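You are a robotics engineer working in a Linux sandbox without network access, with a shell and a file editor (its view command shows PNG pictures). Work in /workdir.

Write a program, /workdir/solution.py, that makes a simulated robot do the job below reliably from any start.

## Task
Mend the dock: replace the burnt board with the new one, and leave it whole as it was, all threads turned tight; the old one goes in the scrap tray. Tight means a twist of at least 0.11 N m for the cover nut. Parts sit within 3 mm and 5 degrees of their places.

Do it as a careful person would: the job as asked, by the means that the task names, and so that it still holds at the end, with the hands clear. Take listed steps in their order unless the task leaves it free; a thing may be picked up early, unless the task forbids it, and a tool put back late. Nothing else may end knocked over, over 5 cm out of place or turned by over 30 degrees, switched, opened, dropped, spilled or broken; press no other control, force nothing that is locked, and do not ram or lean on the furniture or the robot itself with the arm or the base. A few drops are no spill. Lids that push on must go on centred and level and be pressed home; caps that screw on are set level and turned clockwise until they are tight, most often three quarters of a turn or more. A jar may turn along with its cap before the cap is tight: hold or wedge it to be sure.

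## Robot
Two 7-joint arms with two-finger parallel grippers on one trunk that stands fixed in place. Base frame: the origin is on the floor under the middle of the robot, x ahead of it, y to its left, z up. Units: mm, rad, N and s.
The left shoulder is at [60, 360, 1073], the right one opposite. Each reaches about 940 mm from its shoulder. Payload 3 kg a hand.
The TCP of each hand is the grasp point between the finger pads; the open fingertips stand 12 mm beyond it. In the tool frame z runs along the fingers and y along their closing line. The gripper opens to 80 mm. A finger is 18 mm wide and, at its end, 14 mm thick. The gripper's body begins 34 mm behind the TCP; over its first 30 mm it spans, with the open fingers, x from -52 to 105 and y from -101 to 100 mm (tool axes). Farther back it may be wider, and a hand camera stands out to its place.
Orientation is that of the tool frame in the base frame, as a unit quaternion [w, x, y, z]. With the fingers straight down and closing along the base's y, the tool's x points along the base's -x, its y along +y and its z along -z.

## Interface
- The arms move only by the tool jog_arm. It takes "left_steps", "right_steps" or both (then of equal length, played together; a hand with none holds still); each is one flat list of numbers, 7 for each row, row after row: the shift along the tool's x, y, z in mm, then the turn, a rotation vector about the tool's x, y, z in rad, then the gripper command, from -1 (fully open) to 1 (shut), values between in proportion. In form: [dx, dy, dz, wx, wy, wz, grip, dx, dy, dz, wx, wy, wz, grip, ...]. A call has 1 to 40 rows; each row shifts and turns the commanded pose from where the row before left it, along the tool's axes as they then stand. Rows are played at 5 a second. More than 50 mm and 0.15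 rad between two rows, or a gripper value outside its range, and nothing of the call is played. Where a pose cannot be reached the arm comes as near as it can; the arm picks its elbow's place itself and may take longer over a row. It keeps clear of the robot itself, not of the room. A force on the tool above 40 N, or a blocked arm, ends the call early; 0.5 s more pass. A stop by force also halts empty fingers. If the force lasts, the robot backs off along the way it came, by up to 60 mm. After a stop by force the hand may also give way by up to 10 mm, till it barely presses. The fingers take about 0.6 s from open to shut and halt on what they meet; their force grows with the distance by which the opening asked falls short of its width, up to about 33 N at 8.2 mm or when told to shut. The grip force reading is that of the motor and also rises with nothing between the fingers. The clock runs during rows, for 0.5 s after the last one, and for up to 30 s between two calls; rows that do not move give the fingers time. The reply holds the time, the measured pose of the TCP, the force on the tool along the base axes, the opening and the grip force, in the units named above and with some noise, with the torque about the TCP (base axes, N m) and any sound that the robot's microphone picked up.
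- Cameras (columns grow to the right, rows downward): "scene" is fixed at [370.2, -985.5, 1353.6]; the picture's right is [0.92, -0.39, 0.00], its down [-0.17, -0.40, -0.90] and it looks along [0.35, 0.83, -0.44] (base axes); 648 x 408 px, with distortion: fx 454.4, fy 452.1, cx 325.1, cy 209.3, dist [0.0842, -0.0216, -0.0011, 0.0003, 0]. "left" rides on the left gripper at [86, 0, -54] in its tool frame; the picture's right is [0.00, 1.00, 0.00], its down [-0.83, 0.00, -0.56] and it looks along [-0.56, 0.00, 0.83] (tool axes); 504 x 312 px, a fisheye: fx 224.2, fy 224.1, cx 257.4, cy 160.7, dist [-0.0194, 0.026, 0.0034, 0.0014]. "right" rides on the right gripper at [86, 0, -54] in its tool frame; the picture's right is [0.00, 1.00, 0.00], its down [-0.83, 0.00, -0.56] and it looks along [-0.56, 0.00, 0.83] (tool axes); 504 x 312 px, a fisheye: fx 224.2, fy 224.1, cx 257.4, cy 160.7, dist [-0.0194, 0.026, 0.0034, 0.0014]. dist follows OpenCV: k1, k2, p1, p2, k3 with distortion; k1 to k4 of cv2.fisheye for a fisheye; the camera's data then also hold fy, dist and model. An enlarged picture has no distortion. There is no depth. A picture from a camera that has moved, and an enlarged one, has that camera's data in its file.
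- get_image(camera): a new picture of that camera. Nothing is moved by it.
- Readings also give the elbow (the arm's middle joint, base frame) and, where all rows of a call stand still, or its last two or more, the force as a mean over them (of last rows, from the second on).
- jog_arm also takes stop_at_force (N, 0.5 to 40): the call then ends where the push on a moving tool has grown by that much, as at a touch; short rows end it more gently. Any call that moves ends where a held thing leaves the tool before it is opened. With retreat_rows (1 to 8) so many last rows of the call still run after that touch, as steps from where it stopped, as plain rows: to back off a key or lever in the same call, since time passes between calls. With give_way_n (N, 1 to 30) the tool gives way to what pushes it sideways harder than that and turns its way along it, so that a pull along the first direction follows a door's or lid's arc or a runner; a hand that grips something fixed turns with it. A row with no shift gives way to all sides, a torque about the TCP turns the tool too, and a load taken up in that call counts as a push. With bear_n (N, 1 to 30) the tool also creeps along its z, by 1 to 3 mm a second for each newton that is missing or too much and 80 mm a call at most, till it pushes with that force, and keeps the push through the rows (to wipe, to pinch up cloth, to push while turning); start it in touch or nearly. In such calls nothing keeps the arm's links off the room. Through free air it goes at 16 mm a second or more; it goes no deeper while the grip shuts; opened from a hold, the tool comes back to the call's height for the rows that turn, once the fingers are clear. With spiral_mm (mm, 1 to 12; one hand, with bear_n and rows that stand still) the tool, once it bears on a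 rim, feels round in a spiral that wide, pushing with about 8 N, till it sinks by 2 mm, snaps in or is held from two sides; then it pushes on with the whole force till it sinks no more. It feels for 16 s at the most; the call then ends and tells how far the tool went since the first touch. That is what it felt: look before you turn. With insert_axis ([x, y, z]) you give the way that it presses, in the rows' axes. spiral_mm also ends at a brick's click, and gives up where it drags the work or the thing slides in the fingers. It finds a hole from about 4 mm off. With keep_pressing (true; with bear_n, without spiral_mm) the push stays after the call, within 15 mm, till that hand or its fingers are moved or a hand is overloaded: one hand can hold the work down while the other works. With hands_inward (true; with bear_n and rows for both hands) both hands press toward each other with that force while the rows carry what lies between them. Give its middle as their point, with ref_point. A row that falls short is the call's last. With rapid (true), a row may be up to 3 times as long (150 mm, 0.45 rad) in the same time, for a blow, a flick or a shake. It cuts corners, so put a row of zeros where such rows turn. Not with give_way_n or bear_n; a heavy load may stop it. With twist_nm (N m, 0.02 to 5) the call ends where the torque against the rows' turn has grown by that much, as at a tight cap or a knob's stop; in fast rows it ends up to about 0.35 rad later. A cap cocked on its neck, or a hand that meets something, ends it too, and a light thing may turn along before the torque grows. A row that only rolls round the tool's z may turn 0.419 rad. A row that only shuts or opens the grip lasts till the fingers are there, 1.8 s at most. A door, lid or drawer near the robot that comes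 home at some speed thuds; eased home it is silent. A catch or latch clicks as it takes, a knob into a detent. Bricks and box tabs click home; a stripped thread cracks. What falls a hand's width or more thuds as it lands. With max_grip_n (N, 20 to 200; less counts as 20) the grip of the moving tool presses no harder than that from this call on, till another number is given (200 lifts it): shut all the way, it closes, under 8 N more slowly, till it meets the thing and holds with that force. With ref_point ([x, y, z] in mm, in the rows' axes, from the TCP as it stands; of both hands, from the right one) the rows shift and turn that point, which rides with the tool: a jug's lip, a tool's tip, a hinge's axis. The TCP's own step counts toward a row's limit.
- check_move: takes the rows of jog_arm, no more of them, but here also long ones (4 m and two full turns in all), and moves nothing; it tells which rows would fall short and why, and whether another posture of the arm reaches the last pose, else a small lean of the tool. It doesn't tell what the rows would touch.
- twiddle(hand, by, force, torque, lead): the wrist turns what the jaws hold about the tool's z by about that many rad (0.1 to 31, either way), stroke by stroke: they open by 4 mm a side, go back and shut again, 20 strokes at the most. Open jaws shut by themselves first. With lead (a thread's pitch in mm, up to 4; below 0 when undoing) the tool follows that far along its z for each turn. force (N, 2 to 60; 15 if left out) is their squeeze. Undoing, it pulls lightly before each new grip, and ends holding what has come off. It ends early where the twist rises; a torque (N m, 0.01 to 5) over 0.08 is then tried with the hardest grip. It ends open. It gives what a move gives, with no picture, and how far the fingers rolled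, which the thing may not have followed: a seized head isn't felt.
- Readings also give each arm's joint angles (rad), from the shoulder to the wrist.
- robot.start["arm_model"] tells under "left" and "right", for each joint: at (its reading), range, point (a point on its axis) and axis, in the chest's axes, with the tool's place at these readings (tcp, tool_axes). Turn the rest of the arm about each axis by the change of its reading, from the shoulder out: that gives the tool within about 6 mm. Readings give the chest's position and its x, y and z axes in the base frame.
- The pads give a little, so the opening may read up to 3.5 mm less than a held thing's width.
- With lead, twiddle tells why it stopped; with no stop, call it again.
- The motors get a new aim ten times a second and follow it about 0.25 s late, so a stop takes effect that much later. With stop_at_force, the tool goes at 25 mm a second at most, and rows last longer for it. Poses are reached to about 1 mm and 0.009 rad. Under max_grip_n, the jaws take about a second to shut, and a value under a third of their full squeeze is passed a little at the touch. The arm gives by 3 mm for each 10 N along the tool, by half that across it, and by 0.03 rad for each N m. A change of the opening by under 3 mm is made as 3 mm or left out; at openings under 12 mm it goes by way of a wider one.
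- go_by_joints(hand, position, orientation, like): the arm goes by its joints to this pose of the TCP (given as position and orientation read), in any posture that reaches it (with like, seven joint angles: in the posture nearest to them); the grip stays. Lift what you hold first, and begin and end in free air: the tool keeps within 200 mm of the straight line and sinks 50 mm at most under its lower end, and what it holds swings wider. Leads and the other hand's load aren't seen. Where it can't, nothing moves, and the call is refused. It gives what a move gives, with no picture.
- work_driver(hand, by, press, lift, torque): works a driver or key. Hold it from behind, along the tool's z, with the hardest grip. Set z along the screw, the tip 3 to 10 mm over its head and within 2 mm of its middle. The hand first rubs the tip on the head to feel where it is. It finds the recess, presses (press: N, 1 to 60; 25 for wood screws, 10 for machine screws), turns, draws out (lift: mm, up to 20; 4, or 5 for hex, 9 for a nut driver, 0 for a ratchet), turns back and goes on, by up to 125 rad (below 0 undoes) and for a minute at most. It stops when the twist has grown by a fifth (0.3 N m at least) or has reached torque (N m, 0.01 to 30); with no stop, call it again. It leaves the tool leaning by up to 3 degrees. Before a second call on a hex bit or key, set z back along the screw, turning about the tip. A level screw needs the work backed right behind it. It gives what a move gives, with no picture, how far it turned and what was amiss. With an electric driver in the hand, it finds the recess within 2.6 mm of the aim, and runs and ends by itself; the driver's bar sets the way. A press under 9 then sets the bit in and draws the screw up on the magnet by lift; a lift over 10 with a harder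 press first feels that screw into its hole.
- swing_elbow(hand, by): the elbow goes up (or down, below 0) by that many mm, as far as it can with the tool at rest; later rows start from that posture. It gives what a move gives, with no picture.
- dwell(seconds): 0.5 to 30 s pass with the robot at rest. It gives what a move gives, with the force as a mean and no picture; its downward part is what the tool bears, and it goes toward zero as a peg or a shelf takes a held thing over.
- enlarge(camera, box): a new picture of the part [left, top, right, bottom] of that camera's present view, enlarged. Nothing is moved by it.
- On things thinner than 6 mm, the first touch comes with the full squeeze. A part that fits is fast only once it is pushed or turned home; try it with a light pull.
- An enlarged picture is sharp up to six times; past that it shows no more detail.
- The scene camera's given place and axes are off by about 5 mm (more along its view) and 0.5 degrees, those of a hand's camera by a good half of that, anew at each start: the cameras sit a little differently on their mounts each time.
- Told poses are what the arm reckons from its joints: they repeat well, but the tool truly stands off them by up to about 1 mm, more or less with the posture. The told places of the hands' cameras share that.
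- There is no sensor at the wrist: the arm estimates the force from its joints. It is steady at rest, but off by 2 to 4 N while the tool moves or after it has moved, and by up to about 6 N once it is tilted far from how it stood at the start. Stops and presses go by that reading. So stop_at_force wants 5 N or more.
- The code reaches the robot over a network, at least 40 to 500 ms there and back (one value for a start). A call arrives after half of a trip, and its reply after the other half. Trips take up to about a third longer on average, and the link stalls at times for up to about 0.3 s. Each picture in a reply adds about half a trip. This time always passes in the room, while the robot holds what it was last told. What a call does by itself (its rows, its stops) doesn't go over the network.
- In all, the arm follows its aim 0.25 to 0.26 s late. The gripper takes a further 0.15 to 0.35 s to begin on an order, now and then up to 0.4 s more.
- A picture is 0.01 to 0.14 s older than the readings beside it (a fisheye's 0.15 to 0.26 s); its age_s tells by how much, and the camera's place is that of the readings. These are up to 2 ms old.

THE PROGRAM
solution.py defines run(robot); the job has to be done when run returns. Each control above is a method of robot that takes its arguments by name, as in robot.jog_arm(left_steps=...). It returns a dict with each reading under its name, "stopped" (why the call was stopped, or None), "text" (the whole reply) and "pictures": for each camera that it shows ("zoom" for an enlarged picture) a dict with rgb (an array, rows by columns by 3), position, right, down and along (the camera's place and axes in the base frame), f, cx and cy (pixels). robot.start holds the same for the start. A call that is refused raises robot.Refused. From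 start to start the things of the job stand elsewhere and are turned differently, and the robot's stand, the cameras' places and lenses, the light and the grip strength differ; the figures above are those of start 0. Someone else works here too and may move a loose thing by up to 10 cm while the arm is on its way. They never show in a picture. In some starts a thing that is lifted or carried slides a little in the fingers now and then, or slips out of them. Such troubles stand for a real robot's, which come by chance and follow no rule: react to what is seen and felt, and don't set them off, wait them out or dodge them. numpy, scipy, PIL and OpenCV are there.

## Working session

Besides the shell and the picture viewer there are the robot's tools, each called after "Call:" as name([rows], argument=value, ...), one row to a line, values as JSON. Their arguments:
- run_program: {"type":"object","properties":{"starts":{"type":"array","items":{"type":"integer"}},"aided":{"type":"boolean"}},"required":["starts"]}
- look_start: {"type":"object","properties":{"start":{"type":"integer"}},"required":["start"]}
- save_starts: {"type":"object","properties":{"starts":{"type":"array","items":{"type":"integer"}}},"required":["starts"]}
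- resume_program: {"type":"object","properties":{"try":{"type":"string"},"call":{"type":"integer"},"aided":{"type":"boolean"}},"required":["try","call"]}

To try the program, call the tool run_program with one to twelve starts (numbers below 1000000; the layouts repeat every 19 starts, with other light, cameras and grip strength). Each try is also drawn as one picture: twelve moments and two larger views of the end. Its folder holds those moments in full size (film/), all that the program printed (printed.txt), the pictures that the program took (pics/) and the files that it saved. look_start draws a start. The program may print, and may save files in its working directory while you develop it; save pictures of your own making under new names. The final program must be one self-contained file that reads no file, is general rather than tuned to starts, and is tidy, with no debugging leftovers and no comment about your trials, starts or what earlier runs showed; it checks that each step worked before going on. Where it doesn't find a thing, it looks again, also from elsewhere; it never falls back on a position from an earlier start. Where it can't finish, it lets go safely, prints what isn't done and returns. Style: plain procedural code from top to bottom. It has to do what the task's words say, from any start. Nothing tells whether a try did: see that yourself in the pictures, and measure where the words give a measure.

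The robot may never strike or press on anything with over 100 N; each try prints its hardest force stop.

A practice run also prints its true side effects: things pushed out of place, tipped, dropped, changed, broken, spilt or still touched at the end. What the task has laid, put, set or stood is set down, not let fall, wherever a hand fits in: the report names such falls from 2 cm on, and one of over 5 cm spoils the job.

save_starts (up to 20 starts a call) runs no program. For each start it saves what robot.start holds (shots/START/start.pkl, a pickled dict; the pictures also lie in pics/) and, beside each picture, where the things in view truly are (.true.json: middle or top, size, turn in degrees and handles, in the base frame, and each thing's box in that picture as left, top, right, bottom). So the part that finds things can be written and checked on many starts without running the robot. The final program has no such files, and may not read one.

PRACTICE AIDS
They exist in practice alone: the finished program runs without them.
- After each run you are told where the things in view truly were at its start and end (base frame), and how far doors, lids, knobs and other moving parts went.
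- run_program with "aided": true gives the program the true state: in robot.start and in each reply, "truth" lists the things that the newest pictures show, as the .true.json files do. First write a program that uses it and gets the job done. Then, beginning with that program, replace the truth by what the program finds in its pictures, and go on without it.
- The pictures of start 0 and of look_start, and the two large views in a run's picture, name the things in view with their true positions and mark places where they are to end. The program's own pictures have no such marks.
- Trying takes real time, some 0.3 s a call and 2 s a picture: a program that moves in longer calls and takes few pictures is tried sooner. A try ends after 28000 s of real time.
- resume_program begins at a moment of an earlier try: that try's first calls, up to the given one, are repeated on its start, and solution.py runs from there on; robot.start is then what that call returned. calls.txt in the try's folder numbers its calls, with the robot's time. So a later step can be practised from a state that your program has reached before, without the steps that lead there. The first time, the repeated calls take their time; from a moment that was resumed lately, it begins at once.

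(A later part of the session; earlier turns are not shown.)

View /workdir/pics/all_scene.png

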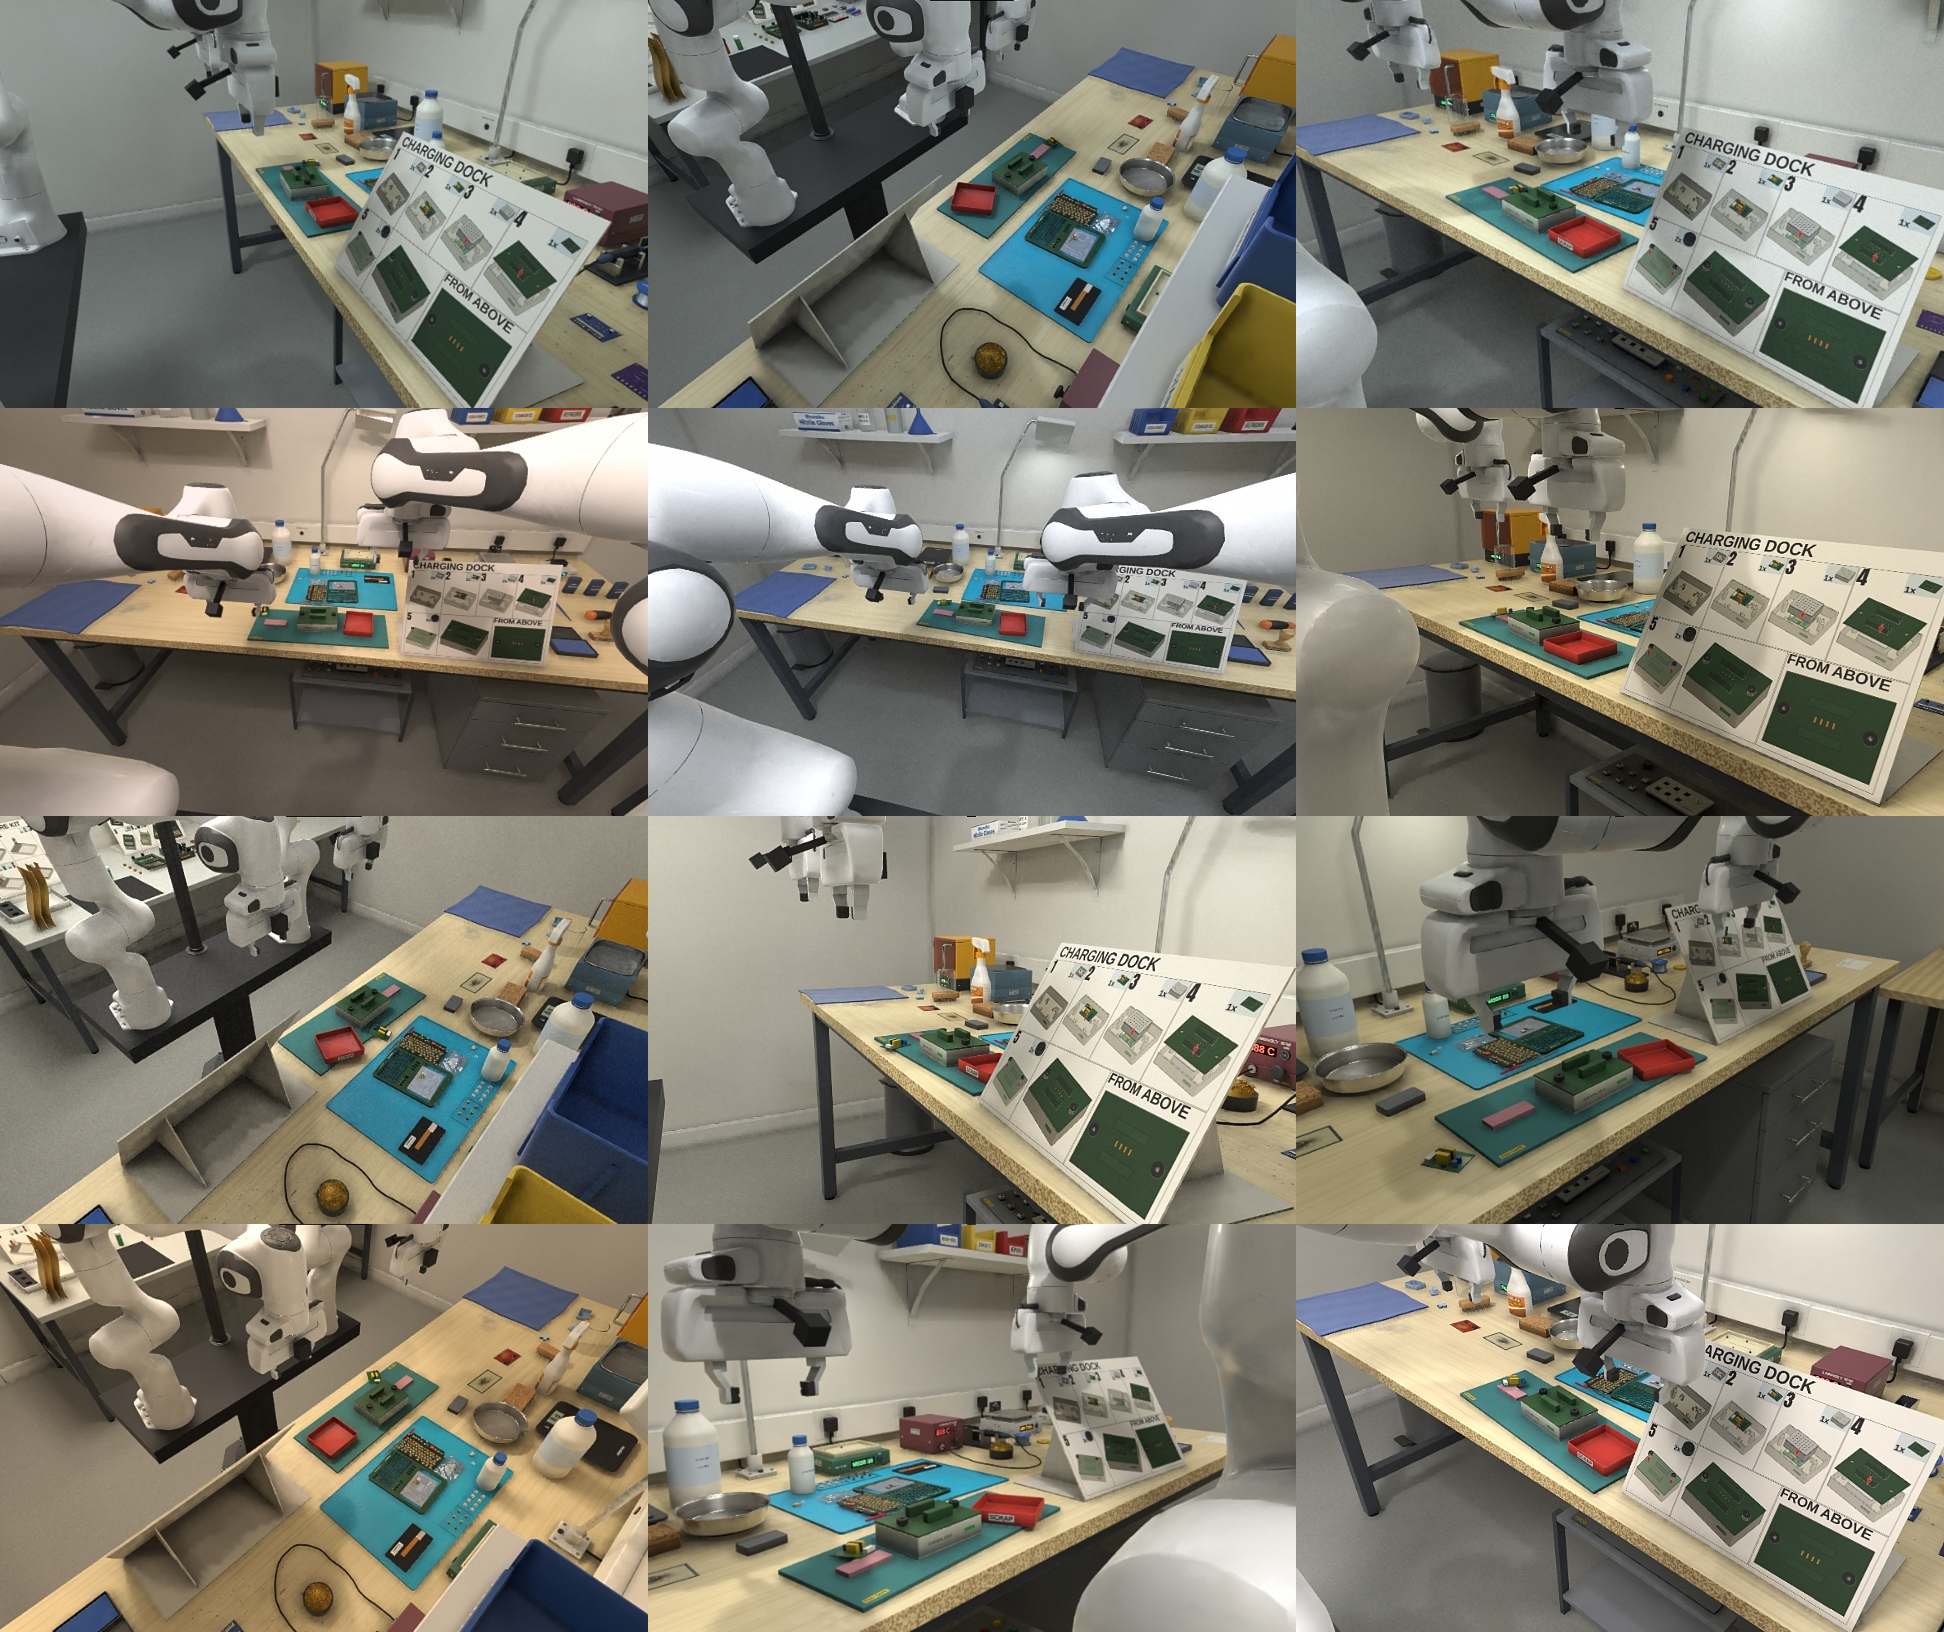

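```bash
cd /workdir; python3 -c "
import json,pickle
for s in range(11,19):
    d=pickle.load(open(f'shots/{s}/start.pkl','rb'))
    T={}
    for c in ['scene','left','right']:
        for t in json.load(open(f'shots/{s}/pics/000_{c}.true.json'))['things']:
            if 'centre' in t: T[(t['name'],tuple(t['centre']))]=t
    print('start',s,d['left_position'],d['right_position'],d['chest position'],d['pictures']['scene']['position'])
    for k in sorted(T):
        if 'size' in T[k]: print('    ',k[0],k[1],T[k]['yaw'],T[k]['tilt'],T[k]['foot_top_z'])
        else: print('   ',T[k])
"
cat > solution.py <<'E'
import numpy as np, cv2
def run(robot):
    for i,b in enumerate([[390,130,520,250],[470,150,648,290],[330,220,460,350],[440,270,620,408],[380,170,470,240],[440,180,530,260],[470,190,570,270],[160,160,340,280]]):
        r=robot.enlarge(camera="scene",box=b)
        print(r["text"], {k:(v.shape if k=='rgb' else v) for k,v in r["pictures"]["zoom"].items()})
E
```

```text
start 11 [615.6, 107.8, 1117.4] [568.7, -389.2, 1112.4] [-0.1, -0.0, 1072.9] [  50.7 -841.5 1481. ]
     cover glass (870.0, 360.0, 851.0) -94.0 0 [850.0, 852.0]
     cover nut (685.0, -127.0, 902.0) -97.0 0 [897.0, 908.0]
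     cover nut (698.0, -16.0, 902.0) -97.0 0 [897.0, 908.0]
     dock cover (691.0, -71.0, 904.0) -97.0 0 [893.0, 915.0]
     dock housing (691.0, -71.0, 881.0) -97.0 0 [858.0, 905.0]
     dock leaflet (697.0, -538.0, 983.0) -91.0 0 [850.0, 1115.0]
     foam pad (696.0, 96.0, 862.0) -95.0 0 [858.0, 866.0]
     keyboard circuit board (896.0, -27.0, 857.0) -88.0 0 [853.0, 860.0]
     needle file (831.0, -41.0, 855.0) -90.0 0 [853.0, 858.0]
     new board (724.0, 120.0, 872.0) -27.0 10 [858.0, 886.0]
     printed spacer block (870.0, 200.0, 857.0) -85.0 0 [850.0, 864.0]
     repair mat (681.0, -63.0, 854.0) -95.0 0 [850.0, 858.0]
     scrap tray (666.0, -231.0, 870.0) -95.0 0 [858.0, 882.0]
start 12 [540.0, 422.1, 1117.3] [611.1, -73.4, 1147.1] [-0.1, -0.0, 1073.0] [ 137.9 -670.2 1584. ]
     cover glass (870.0, 560.0, 851.0) -94.0 0 [850.0, 852.0]
     cover nut (706.0, 230.0, 902.0) -85.0 0 [897.0, 908.0]
     cover nut (716.0, 119.0, 902.0) -85.0 0 [897.0, 908.0]
     dock cover (711.0, 174.0, 904.0) -85.0 0 [893.0, 915.0]
     dock housing (711.0, 174.0, 881.0) -85.0 0 [858.0, 905.0]
     dock leaflet (711.0, -383.0, 983.0) -90.0 0 [850.0, 1115.0]
     foam pad (701.0, 355.0, 862.0) -91.0 0 [858.0, 866.0]
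     front panel (930.0, 67.0, 856.0) -86.0 0 [853.0, 859.0]
     needle file (831.0, 159.0, 855.0) -90.0 0 [853.0, 858.0]
     new board (683.0, 303.0, 871.0) -176.0 14 [858.0, 884.0]
     printed spacer block (870.0, 400.0, 857.0) -85.0 0 [850.0, 864.0]
     repair mat (699.0, 195.0, 854.0) -91.0 0 [850.0, 858.0]
     scrap tray (697.0, 27.0, 870.0) -91.0 0 [858.0, 882.0]
start 13 [644.6, 182.7, 1166.4] [632.7, -291.3, 1207.2] [0.0, 0.0, 1073.0] [  283.8 -1024.7  1243. ]
     cover nut (707.0, -56.0, 902.0) -101.0 0 [897.0, 908.0]
     cover nut (728.0, 55.0, 902.0) -101.0 0 [897.0, 908.0]
     dock cover (718.0, -1.0, 904.0) -101.0 0 [893.0, 915.0]
     dock housing (718.0, -1.0, 881.0) -101.0 0 [858.0, 905.0]
     dock leaflet (749.0, -488.0, 983.0) -89.0 0 [850.0, 1115.0]
     foam pad (720.0, 143.0, 862.0) -91.0 0 [858.0, 866.0]
     needle file (881.0, 9.0, 855.0) -90.0 0 [853.0, 858.0]
     new board (650.0, 177.0, 866.0) 79.0 0 [858.0, 874.0]
     printed spacer block (920.0, 250.0, 857.0) -85.0 0 [850.0, 864.0]
     repair mat (718.0, -17.0, 854.0) -91.0 0 [850.0, 858.0]
     scrap tray (715.0, -185.0, 870.0) -91.0 0 [858.0, 882.0]
start 14 [564.8, 374.2, 1170.1] [503.0, -108.5, 1153.3] [-0.1, 0.0, 1073.0] [1262.8 -853.4 1231.2]
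     cover nut (698.0, 138.0, 902.0) -88.0 0 [897.0, 908.0]
     cover nut (701.0, 26.0, 902.0) -88.0 0 [897.0, 908.0]
     dock cover (699.0, 82.0, 904.0) -88.0 0 [893.0, 915.0]
     dock housing (699.0, 82.0, 881.0) -88.0 0 [858.0, 905.0]
     dock leaflet (689.0, -397.0, 983.0) -89.0 0 [850.0, 1115.0]
     foam pad (709.0, 244.0, 862.0) -90.0 0 [858.0, 866.0]
     new board (747.0, 255.0, 871.0) -35.0 8 [858.0, 883.0]
     printed spacer block (870.0, 350.0, 857.0) -85.0 0 [850.0, 864.0]
     repair mat (708.0, 84.0, 854.0) -90.0 0 [850.0, 858.0]
     scrap tray (716.0, -69.0, 870.0) -164.0 0 [858.0, 882.0]
start 15 [668.8, 178.4, 1151.8] [592.6, -295.4, 1155.3] [0.0, 0.0, 1072.9] [1160.  -806.  1677.7]
     cover glass (920.0, 360.0, 851.0) -94.0 0 [850.0, 852.0]
     cover nut (776.0, -90.0, 902.0) -92.0 0 [897.0, 908.0]
     cover nut (779.0, 22.0, 902.0) -92.0 0 [897.0, 908.0]
     dock cover (778.0, -34.0, 904.0) -92.0 0 [893.0, 915.0]
     dock housing (778.0, -34.0, 881.0) -92.0 0 [858.0, 905.0]
     dock leaflet (717.0, -526.0, 983.0) -89.0 0 [850.0, 1115.0]
     foam pad (755.0, 105.0, 862.0) -91.0 0 [858.0, 866.0]
     needle file (881.0, -41.0, 855.0) -90.0 0 [853.0, 858.0]
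     new board (702.0, 139.0, 866.0) 100.0 0 [858.0, 874.0]
     printed spacer block (920.0, 200.0, 857.0) -85.0 0 [850.0, 864.0]
     repair mat (752.0, -55.0, 854.0) -91.0 0 [850.0, 858.0]
     scrap tray (750.0, -223.0, 870.0) -91.0 0 [858.0, 882.0]
start 16 [585.6, 366.7, 1133.7] [624.8, -197.4, 1184.4] [-0.1, -0.0, 1073.1] [-133.2 -703.3 1282. ]
    {'name': 'alcohol spray trigger', 'centre': [970.0, 550.0, 1030.0], 'handles': [[970.0, 557.0, 1025.0]], 'moves': 'turns', 'axis': [-1.0, 0.0, 0.0], 'pivot': [970.0, 546.0, 1053.0], 'now': -0.0, 'shut_open': [0.0, 20.0], 'box': [486, 228, 499, 244]}
     audio board (810.0, 570.0, 853.0) -96.0 0 [850.0, 857.0]
     cover glass (820.0, 410.0, 851.0) -94.0 0 [850.0, 852.0]
     cover nut (628.0, 20.0, 902.0) -96.0 0 [897.0, 908.0]
     cover nut (640.0, 132.0, 902.0) -96.0 0 [897.0, 908.0]
     dock cover (634.0, 76.0, 904.0) -96.0 0 [893.0, 915.0]
     dock housing (634.0, 76.0, 881.0) -96.0 0 [858.0, 905.0]
     dock leaflet (637.0, -430.0, 983.0) -94.0 0 [850.0, 1115.0]
     foam pad (619.0, 204.0, 862.0) -91.0 0 [858.0, 866.0]
     front panel (880.0, -83.0, 856.0) -86.0 0 [853.0, 859.0]
     needle file (781.0, 9.0, 855.0) -90.0 0 [853.0, 858.0]
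     new board (585.0, 273.0, 866.0) -117.0 0 [858.0, 874.0]
     printed spacer block (820.0, 250.0, 857.0) -85.0 0 [850.0, 864.0]
     repair mat (618.0, 44.0, 854.0) -91.0 0 [850.0, 858.0]
     scrap tray (649.0, -98.0, 870.0) 107.0 0 [858.0, 882.0]
start 17 [436.3, 274.3, 1114.6] [543.0, -57.5, 1171.7] [-0.1, -0.2, 1073.0] [ 121.8  659.7 1231.5]
     cover nut (665.0, 112.0, 902.0) -95.0 0 [897.0, 908.0]
     cover nut (674.0, 224.0, 902.0) -95.0 0 [897.0, 908.0]
     dock cover (670.0, 168.0, 904.0) -95.0 0 [893.0, 915.0]
     dock housing (670.0, 168.0, 881.0) -95.0 0 [858.0, 905.0]
     dock leaflet (686.0, -315.0, 983.0) -95.0 0 [850.0, 1115.0]
     foam pad (690.0, 329.0, 862.0) -93.0 0 [858.0, 866.0]
     new board (723.0, 297.0, 871.0) 40.0 8 [858.0, 884.0]
     repair mat (682.0, 169.0, 854.0) -93.0 0 [850.0, 858.0]
     scrap tray (673.0, 1.0, 870.0) -93.0 0 [858.0, 882.0]
start 18 [597.1, 292.5, 1191.6] [587.1, -325.4, 1134.5] [-0.1, 0.0, 1072.8] [  10.5  606.6 1190.5]
     cover glass (820.0, 410.0, 851.0) -94.0 0 [850.0, 852.0]
     cover nut (611.0, 49.0, 902.0) -84.0 0 [897.0, 908.0]
     cover nut (623.0, -62.0, 902.0) -84.0 0 [897.0, 908.0]
     dock cover (617.0, -7.0, 904.0) -84.0 0 [893.0, 915.0]
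     dock housing (617.0, -7.0, 881.0) -84.0 0 [858.0, 905.0]
     dock leaflet (645.0, -481.0, 983.0) -92.0 0 [850.0, 1115.0]
     foam pad (608.0, 172.0, 862.0) -89.0 0 [858.0, 866.0]
     new board (584.0, 159.0, 872.0) 159.0 11 [858.0, 886.0]
     printed spacer block (820.0, 250.0, 857.0) -85.0 0 [850.0, 864.0]
     repair mat (612.0, 13.0, 854.0) -89.0 0 [850.0, 858.0]
     scrap tray (616.0, -155.0, 870.0) -89.0 0 [858.0, 882.0]
    {'name': 'soldering iron cord', 'centre': [901.0, -447.0, 857.0], 'corners': [[1074.0, -390.0, 871.0], [808.0, -411.0, 852.0], [824.0, -502.0, 852.0], [965.0, -550.0, 890.0]], 'top_z': 891.0}
```

Call:
run_program(starts=[5])

```text
start 5: the program ran to its end; ended at 1 s after 8 calls; force stops 0; side effects: none; picture: runs/002_start5/film.png
truly, at the start (base frame, mm): dock housing middle [612.0, 59.0, 881.0], turned -96.0 degrees; new board middle [630.0, 251.0, 872.0], turned -40.0 degrees; dock cover middle [612.0, 59.0, 904.0], turned -96.0 degrees; cover nut middle [618.0, 115.0, 902.0], turned -96.0 degrees; cover nut middle [607.0, 4.0, 902.0], turned -96.0 degrees; scrap tray top [594.0, -91.0, 862.0], turned 90.0 degrees; foam pad middle [616.0, 201.0, 862.0], turned -91.0 degrees; scrap tray middle [594.0, -91.0, 870.0], turned 90.0 degrees; printed spacer block middle [820.0, 250.0, 857.0], turned -85.0 degrees; cover glass middle [820.0, 410.0, 851.0], turned -94.0 degrees; repair mat middle [614.0, 41.0, 854.0], turned -91.0 degrees; dock leaflet middle [616.0, -490.0, 983.0], turned -91.0 degrees; needle file middle [781.0, 9.0, 855.0], turned -90.0 degrees; steel parts dish middle [950.0, 250.0, 871.0], turned -90.0 degrees; sanding block middle [940.0, 390.0, 865.0], turned -86.0 degrees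; keyboard circuit board middle [846.0, 23.0, 857.0], turned -88.0 degrees
truly, at the end (base frame, mm): dock housing middle [612.0, 59.0, 881.0], turned -96.0 degrees; new board middle [630.0, 251.0, 872.0], turned -40.0 degrees; dock cover middle [612.0, 59.0, 904.0], turned -96.0 degrees; cover nut middle [618.0, 115.0, 902.0], turned -96.0 degrees; cover nut middle [607.0, 4.0, 902.0], turned -96.0 degrees; scrap tray top [594.0, -91.0, 862.0], turned 90.0 degrees; foam pad middle [616.0, 201.0, 862.0], turned -91.0 degrees; scrap tray middle [594.0, -91.0, 870.0], turned 90.0 degrees; printed spacer block middle [820.0, 250.0, 857.0], turned -85.0 degrees; cover glass middle [820.0, 410.0, 851.0], turned -94.0 degrees; repair mat middle [614.0, 41.0, 854.0], turned -91.0 degrees; dock leaflet middle [616.0, -490.0, 983.0], turned -91.0 degrees; needle file middle [781.0, 9.0, 855.0], turned -90.0 degrees; steel parts dish middle [950.0, 250.0, 871.0], turned -90.0 degrees; sanding block middle [940.0, 390.0, 865.0], turned -86.0 degrees; blanking cap middle [863.0, 51.0, 860.0], turned -88.0 degrees
3.41 times; it has an f, cx and cy of its own {'position': array([ -60.4, -905.7, 1212.6]), 'right': array([ 0.7266, -0.6871,  0.    ]), 'down': array([-0.1843, -0.1949, -0.9633]), 'along': array([ 0.6619,  0.7   , -0.2683]), 'f': 1872.5, 'cx': -115.7, 'cy': 271.0, 'age_s': 0.121, 'rgb': (411, 648, 3)}
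2.94 times; it has an f, cx and cy of its own {'position': array([ -60.4, -905.7, 1212.6]), 'right': array([ 0.7266, -0.6871,  0.    ]), 'down': array([-0.1843, -0.1949, -0.9633]), 'along': array([ 0.6619,  0.7   , -0.2683]), 'f': 1612.6, 'cx': -315.4, 'cy': 173.8, 'age_s': 0.1, 'rgb': (411, 648, 3)}
3.16 times; it has an f, cx and cy of its own {'position': array([ -60.4, -905.7, 1212.6]), 'right': array([ 0.7266, -0.6871,  0.    ]), 'down': array([-0.1843, -0.1949, -0.9633]), 'along': array([ 0.6619,  0.7   , -0.2683]), 'f': 1732.4, 'cx': 104.4, 'cy': -33.9, 'age_s': 0.079, 'rgb': (411, 648, 3)}
2.99 times; it has an f, cx and cy of its own {'position': array([ -60.4, -905.7, 1212.6]), 'right': array([ 0.7266, -0.6871,  0.    ]), 'down': array([-0.1843, -0.1949, -0.9633]), 'along': array([ 0.6619,  0.7   , -0.2683]), 'f': 1640.3, 'cx': -276.7, 'cy': -179.1, 'age_s': 0.105, 'rgb': (411, 648, 3)}
5.85 times; it has an f, cx and cy of its own {'position': array([ -60.4, -905.7, 1212.6]), 'right': array([ 0.7266, -0.6871,  0.    ]), 'down': array([-0.1843, -0.1949, -0.9633]), 'along': array([ 0.6619,  0.7   , -0.2683]), 'f': 3206.7, 'cx': -257.4, 'cy': 230.3, 'age_s': 0.084, 'rgb': (411, 648, 3)}
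5.13 times; it has an f, cx and cy of its own {'position': array([ -60.4, -905.7, 1212.6]), 'right': array([ 0.7266, -0.6871,  0.    ]), 'down': array([-0.1843, -0.1949, -0.9633]), 'along': array([ 0.6619,  0.7   , -0.2683]), 'f': 2813.6, 'cx': -488.8, 'cy': 150.1, 'age_s': 0.063, 'rgb': (411, 648, 3)}
5.14 times; it has an f, cx and cy of its own {'position': array([ -60.4, -905.7, 1212.6]), 'right': array([ 0.7266, -0.6871,  0.    ]), 'down': array([-0.1843, -0.1949, -0.9633]), 'along': array([ 0.6619,  0.7   , -0.2683]), 'f': 2819.3, 'cx': -665.3, 'cy': 98.7, 'age_s': 0.099, 'rgb': (411, 648, 3)}
3.41 times; it has an f, cx and cy of its own {'position': array([ -60.4, -905.7, 1212.6]), 'right': array([ 0.7266, -0.6871,  0.    ]), 'down': array([-0.1843, -0.1949, -0.9633]), 'along': array([ 0.6619,  0.7   , -0.2683]), 'f': 1870.1, 'cx': 577.9, 'cy': 168.6, 'age_s': 0.078, 'rgb': (411, 648, 3)}
```

```bash
cd /workdir; ls -R runs/002_start5 | head -60; python3 -c "
import cv2,numpy as np,glob
fs=sorted(glob.glob('runs/002_start5/pics/*zoom*.png'))
ims=[cv2.imread(f) for f in fs]
cv2.imwrite('pics/z.png',np.vstack([np.hstack(ims[i*2:i*2+2]) for i in range(4)]))
"
```

```text
runs/002_start5:
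calls.txt
film
film.png
pics
printed.txt
solution.py

runs/002_start5/film:
00_0s.png
01_0s.png
02_0s.png
03_0s.png
04_0s.png
05_0s.png
06_1s.png
07_1s.png
08_1s.png
09_1s.png
10_1s.png
11_1s.png

runs/002_start5/pics:
000_left.json
000_left.png
000_right.json
000_right.png
000_scene.json
000_scene.png
001_zoom.json
001_zoom.png
002_zoom.json
002_zoom.png
003_zoom.json
003_zoom.png
004_zoom.json
004_zoom.png
005_zoom.json
005_zoom.png
006_zoom.json
006_zoom.png
007_zoom.json
007_zoom.png
008_zoom.json
008_zoom.png
```

View /workdir/pics/z.png

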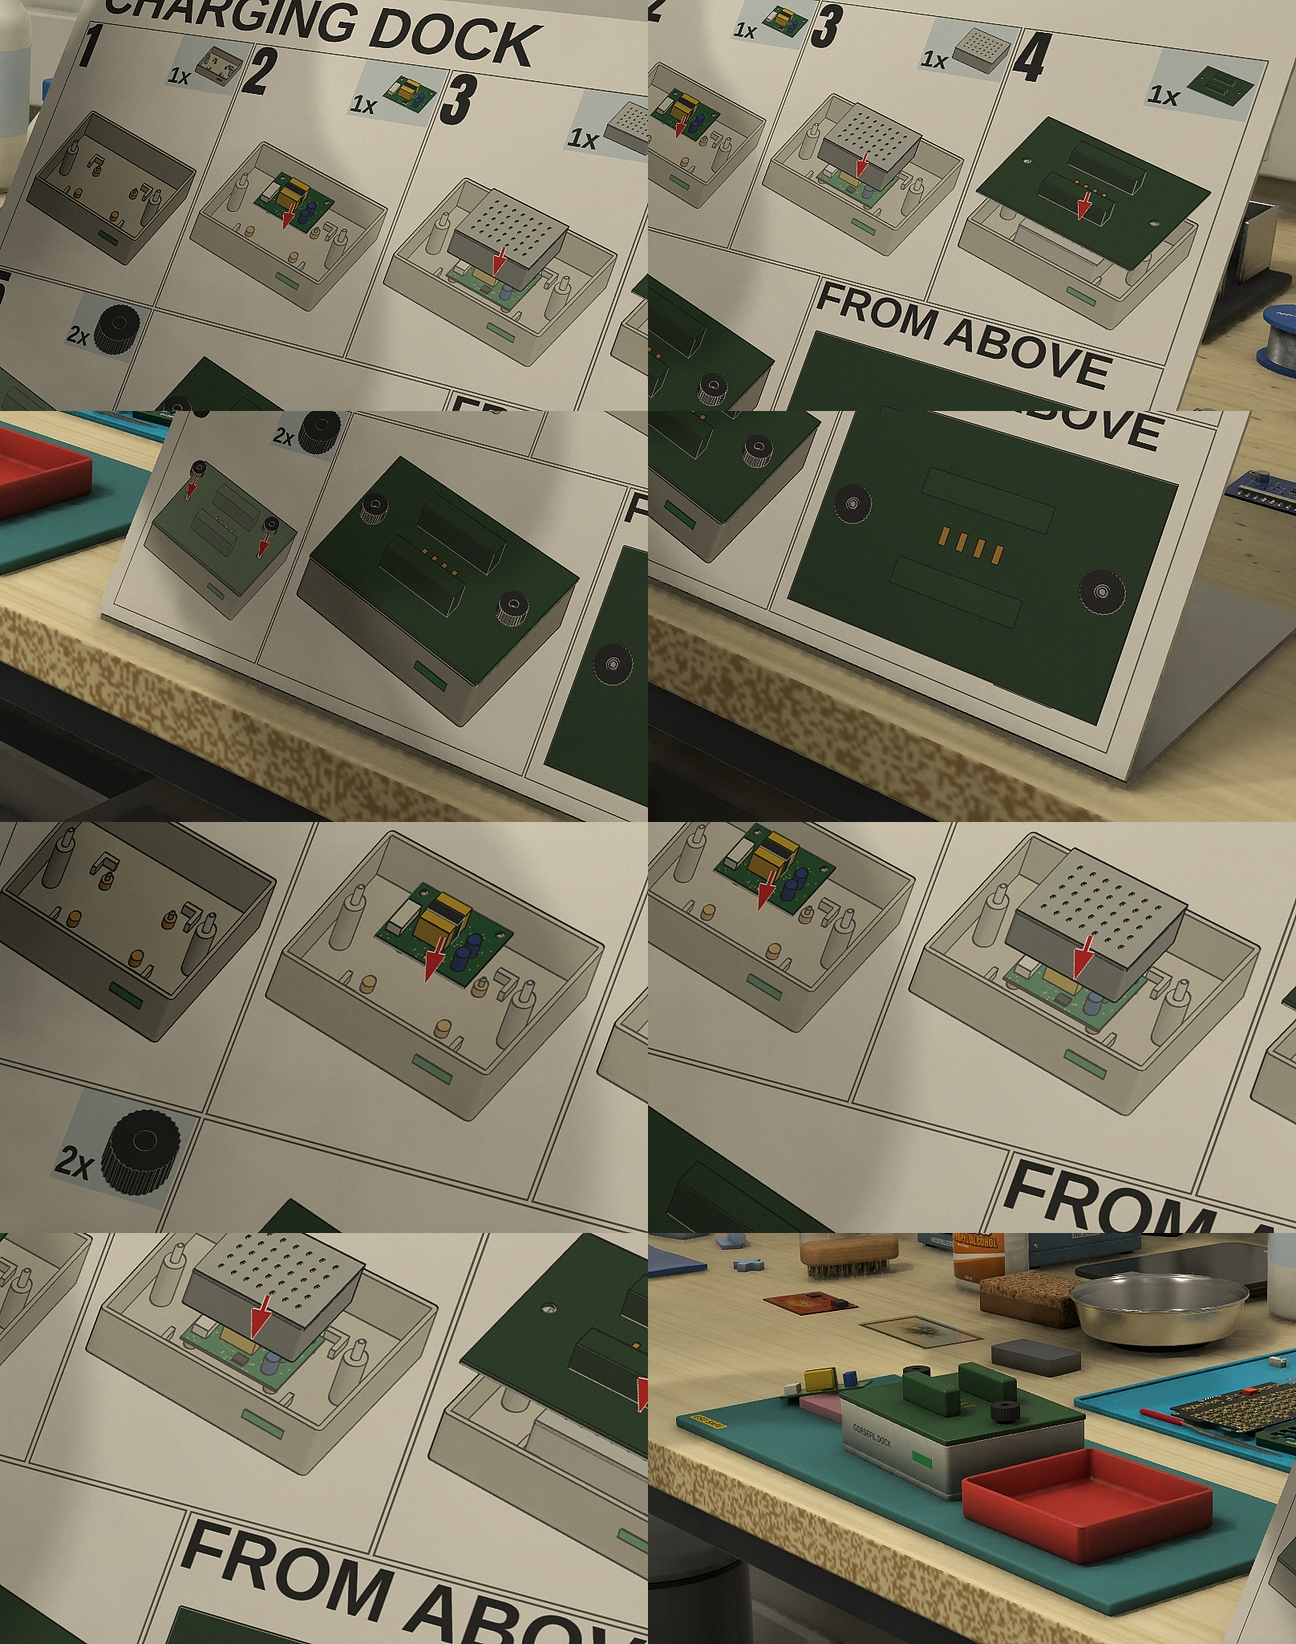

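```bash
cd /workdir; mkdir -p dev; cat > dev/lib0.py <<'E'
import numpy as np, cv2, time
from scipy.spatial.transform import Rotation as Rot
S={}
GRIP={'left':-1.0,'right':-1.0}
def note(r):
    for k,v in r.items():
        if k not in('pictures',): S[k]=v
    return r
def pose(h):
    q=S[h+'_orientation']
    return np.array(S[h+'_position'],float), Rot.from_quat([q[1],q[2],q[3],q[0]]).as_matrix()
def down(yaw=0.0,pitch=0.0):
    return Rot.from_euler('z',yaw,degrees=True).as_matrix()@np.diag([-1.,1,-1])@Rot.from_euler('y',pitch,degrees=True).as_matrix()
def gcmd(w): return float(np.clip(1-w/40.0,-1,1))
def rows_to(h,p,R,step=40,rstep=0.14,start=None):
    p0,R0=start or pose(h)
    p=np.array(p,float)
    w=Rot.from_matrix(R0.T@R).as_rotvec()
    n=max(1,int(np.ceil(max(np.linalg.norm(p-p0)/step,np.linalg.norm(w)/rstep))))
    rows=[];Rc=R0
    for i in range(n):
        rows.append(list(Rc.T@((p-p0)/n))+list(w/n)+[GRIP[h]])
        Rc=Rc@Rot.from_rotvec(w/n).as_matrix()
    return rows
def jog(robot,h,rows,**kw):
    r=None
    for i in range(0,len(rows),40):
        r=note(robot.jog_arm(**{h+'_steps':[float(x) for row in rows[i:i+40] for x in row]},**kw))
        if r['stopped']: break
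    return r
def move(robot,h,p,R,step=40,**kw):
    r=jog(robot,h,rows_to(h,p,R,step),**kw)
    p1,R1=pose(h)
    print('move',h,np.round(p,1),'err',np.round(p1-p,2),np.round(np.degrees(Rot.from_matrix(R1@R.T).as_rotvec()),2),'F',S[h+'_force'],'stop',r['stopped'],'t',S['clock'])
    return r
def grip(robot,h,w,**kw):
    GRIP[h]=gcmd(w)
    r=jog(robot,h,[[0]*6+[GRIP[h]]],**kw)
    print('grip',h,w,'->',S[h+'_width'],S[h+'_finger_force'],'F',S[h+'_force'],'t',S['clock'])
    return r
def project(c,P):
    P=np.atleast_2d(np.array(P,float))-c['position']
    X=np.stack([P@c['right'],P@c['down'],P@c['along']],-1)
    if c.get('model')=='fisheye':
        r=np.hypot(X[:,0],X[:,1]);th=np.arctan2(r,X[:,2]);k=c['dist']
        td=th*(1+k[0]*th**2+k[1]*th**4+k[2]*th**6+k[3]*th**8)
        xy=X[:,:2]*(td/np.maximum(r,1e-9))[:,None]
    else: xy=X[:,:2]/X[:,2:]
    return xy*[c['f'],c.get('fy',c['f'])]+[c['cx'],c['cy']]
def camnow(robot,h):
    c=dict(robot.start['pictures'][h]) if 'CAM'+h not in S else dict(S['CAM'+h])
    p,R=pose(h)
    c['position']=p+R@[86,0,-54];c['right']=R@[0,1,0];c['down']=R@[-.8265,0,-.563];c['along']=R@[-.563,0,.8265]
    return c
def zoom(robot,h,P,rad):
    c=camnow(robot,h)
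    uv=project(c,P)[0]; r=max(26,rad/np.linalg.norm(np.array(P)-c['position'])*c['f'])
    b=[uv[0]-r*1.6,uv[1]-r,uv[0]+r*1.6,uv[1]+r]
    b=[int(round(x)) for x in (max(b[0],0),max(b[1],0),min(b[2],504),min(b[3],312))]
    r=robot.enlarge(camera=h,box=b)
    z=r['pictures']['zoom']
    print('zoom',b,r['text'],{k:(v.shape if k=='rgb' else v) for k,v in z.items()})
    return z
def thing(name,tr=None):
    return [t for t in (tr or S['truth']) if t['name']==name and 'centre' in t]
E
cat > dev/e1.py <<'E'
def run(robot):
    note(robot.start)
    print(robot.start.keys())
    print(robot.start['truth'])
    T=robot.start['truth']
    if isinstance(T,dict): T=T['things']
    d=np.array(thing('dock housing',T)[0]['centre']); b=np.array(thing('new board',T)[0]['centre'])
    t=time.time()
    r=move(robot,'left',[d[0],d[1],1000],down(0))
    print(time.time()-t, r.keys(), r['pictures'].keys(), r['text'])
    t=time.time()
    r=robot.get_image(camera='left'); print(time.time()-t, r['text'], r.keys())
    zoom(robot,'left',[d[0],d[1],900],60)
    move(robot,'left',[d[0]+60,d[1],1000],down(0,34))
    robot.get_image(camera='left')
    zoom(robot,'left',[d[0],d[1],900],60)
    move(robot,'left',[b[0],b[1],960],down(0))
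    zoom(robot,'left',b,30)
    move(robot,'left',[b[0]+40,b[1],940],down(0,34))
    robot.get_image(camera='left')
    zoom(robot,'left',b,35)
    move(robot,'left',[b[0]+40,b[1],940],down(60,0))
    zoom(robot,'left',b,30)
    move(robot,'left',[b[0]+40,b[1],940],down(-60,0))
    zoom(robot,'left',b,30)
    move(robot,'left',[b[0]+40,b[1],940],down(0,-20))
    zoom(robot,'left',b,30)
    r=robot.check_move(left_steps=[-300,0,0,0,0,0,-1]); print(r)
E
cat dev/lib0.py dev/e1.py > solution.py
```

```text
(no output)
```

Call:
run_program(starts=[1], aided=true)

```text
start 1: the program ran to its end; ended at 19 s after 18 calls; force stops 0; side effects: none; picture: runs/003_start1/film.png
truly, at the start (base frame, mm): dock housing middle [653.0, 141.0, 881.0], turned -95.0 degrees; new board middle [640.0, 360.0, 866.0], turned -21.0 degrees; dock cover middle [653.0, 141.0, 904.0], turned -95.0 degrees; cover nut middle [658.0, 197.0, 902.0], turned -95.0 degrees; cover nut middle [648.0, 85.0, 902.0], turned -95.0 degrees; scrap tray top [611.0, -26.0, 862.0], turned -152.0 degrees; foam pad middle [633.0, 287.0, 862.0], turned -90.0 degrees; scrap tray middle [611.0, -26.0, 870.0], turned -152.0 degrees; dock leaflet middle [629.0, -429.0, 983.0], turned -89.0 degrees; repair mat middle [634.0, 127.0, 854.0], turned -90.0 degrees; front panel middle [880.0, 17.0, 856.0], turned -86.0 degrees; needle file middle [781.0, 109.0, 855.0], turned -90.0 degrees
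truly, at the end (base frame, mm): dock housing middle [653.0, 141.0, 881.0], turned -95.0 degrees; new board middle [640.0, 360.0, 866.0], turned -21.0 degrees; dock cover middle [653.0, 141.0, 904.0], turned -95.0 degrees; cover nut middle [658.0, 197.0, 902.0], turned -95.0 degrees; cover nut middle [648.0, 85.0, 902.0], turned -95.0 degrees; scrap tray top [611.0, -26.0, 862.0], turned -152.0 degrees; foam pad middle [633.0, 287.0, 862.0], turned -90.0 degrees; printed spacer block middle [820.0, 350.0, 857.0], turned -85.0 degrees; cover glass middle [820.0, 510.0, 851.0], turned -94.0 degrees; repair mat middle [634.0, 127.0, 854.0], turned -90.0 degrees; needle file middle [781.0, 109.0, 855.0], turned -90.0 degrees; steel parts dish middle [950.0, 350.0, 871.0], turned -90.0 degrees; sanding block middle [940.0, 490.0, 865.0], turned -86.0 degrees; keyboard circuit board middle [846.0, 123.0, 857.0], turned -88.0 degrees; scrap tray middle [611.0, -26.0, 870.0], turned -152.0 degrees; audio board middle [810.0, 670.0, 853.0], turned -96.0 degrees
truly, parts that move: escape key switch slides from 0 (shut) to 0 (open) mm: -0 at the start, -0 to -0 on the way, -0 at the end; tilde key switch slides from 0 (shut) to 0 (open) mm: -0 at the start, -0 to -0 on the way, -0 at the end; tab key switch slides from 0 (shut) to 0 (open) mm: -0 at the start, -0 to -0 on the way, -0 at the end; quote key switch slides from 0 (shut) to 0 (open) mm: -0 at the start, -0 to -0 on the way, -0 at the end; rewind key switch slides from 0 (shut) to 0 (open) mm: -0 at the start, -0 to -0 on the way, -0 at the end; menu key switch slides from 0 (shut) to 0 (open) mm: -0 at the start, -0 to -0 on the way, -0 at the end; shift key switch slides from 0 (shut) to 0 (open) mm: -0 at the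 start, -0 to -0 on the way, -0 at the end; q key switch slides from 0 (shut) to 0 (open) mm: -0 at the start, -0 to -0 on the way, -0 at the end
 stretched; short by 41.0 mm and 0.0 rad; no clear posture reaches the last pose from here)', 'left hand would fall short': 'row 1 (row 1: the arm is stretched; short by 41.0 mm and 0.0 rad; no clear posture reaches the last pose from here)', 'truth': [{'name': 'dock housing', 'centre': [653.0, 141.0, 881.0], 'size': [140.0, 100.0, 47.0], 'yaw': -95.0, 'tilt': 0, 'foot_top_z': [858.0, 905.0]}, {'name': 'new board', 'centre': [640.0, 360.0, 866.0], 'size': [60.0, 42.0, 16.0], 'yaw': -21.0, 'tilt': 0, 'foot_top_z': [858.0, 874.0]}, {'name': 'dock cover', 'centre': [653.0, 141.0, 904.0], 'size': [140.0, 100.0, 22.0], 'yaw': -95.0, 'tilt': 0, 'foot_top_z': [893.0, 915.0]}, {'name': 'cover nut', 'centre': [658.0, 197.0, 902.0], 'size': [18.0, 18.0, 11.0], 'yaw': -95.0, 'tilt': 0, 'foot_top_z': [897.0, 908.0]}, {'name': 'cover nut', 'centre': [648.0, 85.0, 902.0], 'size': [18.0, 18.0, 11.0], 'yaw': -95.0, 'tilt': 0, 'foot_top_z': [897.0, 908.0]}, {'name': 'scrap tray', 'top': [611.0, -26.0, 862.0], 'size': [104.0, 90.0], 'yaw': -152.0}, {'name': 'foam pad', 'centre': [633.0, 287.0, 862.0], 'size': [80.0, 30.0, 8.0], 'yaw': -90.0, 'tilt': 0, 'foot_top_z': [858.0, 866.0]}, {'name': 'printed spacer block', 'centre': [820.0, 350.0, 857.0], 'size': [70.0, 36.0, 14.0], 'yaw': -85.0, 'tilt': 0, 'foot_top_z': [850.0, 864.0]}, {'name': 'cover glass', 'centre': [820.0, 510.0, 851.0], 'size': [113.0, 58.0, 2.0], 'yaw': -94.0, 'tilt': 0, 'foot_top_z': [850.0, 852.0]}, {'name': 'repair mat', 'centre': [634.0, 127.0, 854.0], 'size': [480.0, 180.0, 8.0], 'yaw': -90.0, 'tilt': 0, 'foot_top_z': [850.0, 858.0]}, {'name': 'needle file', 'centre': [781.0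, 109.0, 855.0], 'size': [143.0, 7.0, 5.0], 'yaw': -90.0, 'tilt': 0, 'foot_top_z': [853.0, 858.0]}, {'name': 'steel parts dish', 'centre': [950.0, 350.0, 871.0], 'size': [150.0, 146.0, 42.0], 'yaw': -90.0, 'tilt': 0, 'foot_top_z': [850.0, 892.0]}, {'name': 'sanding block', 'centre': [940.0, 490.0, 865.0], 'size': [110.0, 62.0, 30.0], 'yaw': -86.0, 'tilt': 0, 'foot_top_z': [850.0, 880.0]}, {'name': 'keyboard circuit board', 'centre': [846.0, 123.0, 857.0], 'size': [80.0, 125.0, 7.0], 'yaw': -88.0, 'tilt': 0, 'foot_top_z': [853.0, 860.0]}, {'name': 'scrap tray', 'centre': [611.0, -26.0, 870.0], 'size': [115.0, 100.0, 24.0], 'yaw': -152.0, 'tilt': 0, 'foot_top_z': [858.0, 882.0]}, {'name': 'audio board', 'centre': [810.0, 670.0, 853.0], 'size': [80.0, 56.0, 7.0], 'yaw': -96.0, 'tilt': 0, 'foot_top_z': [850.0, 857.0]}], 'pictures': {}}
```

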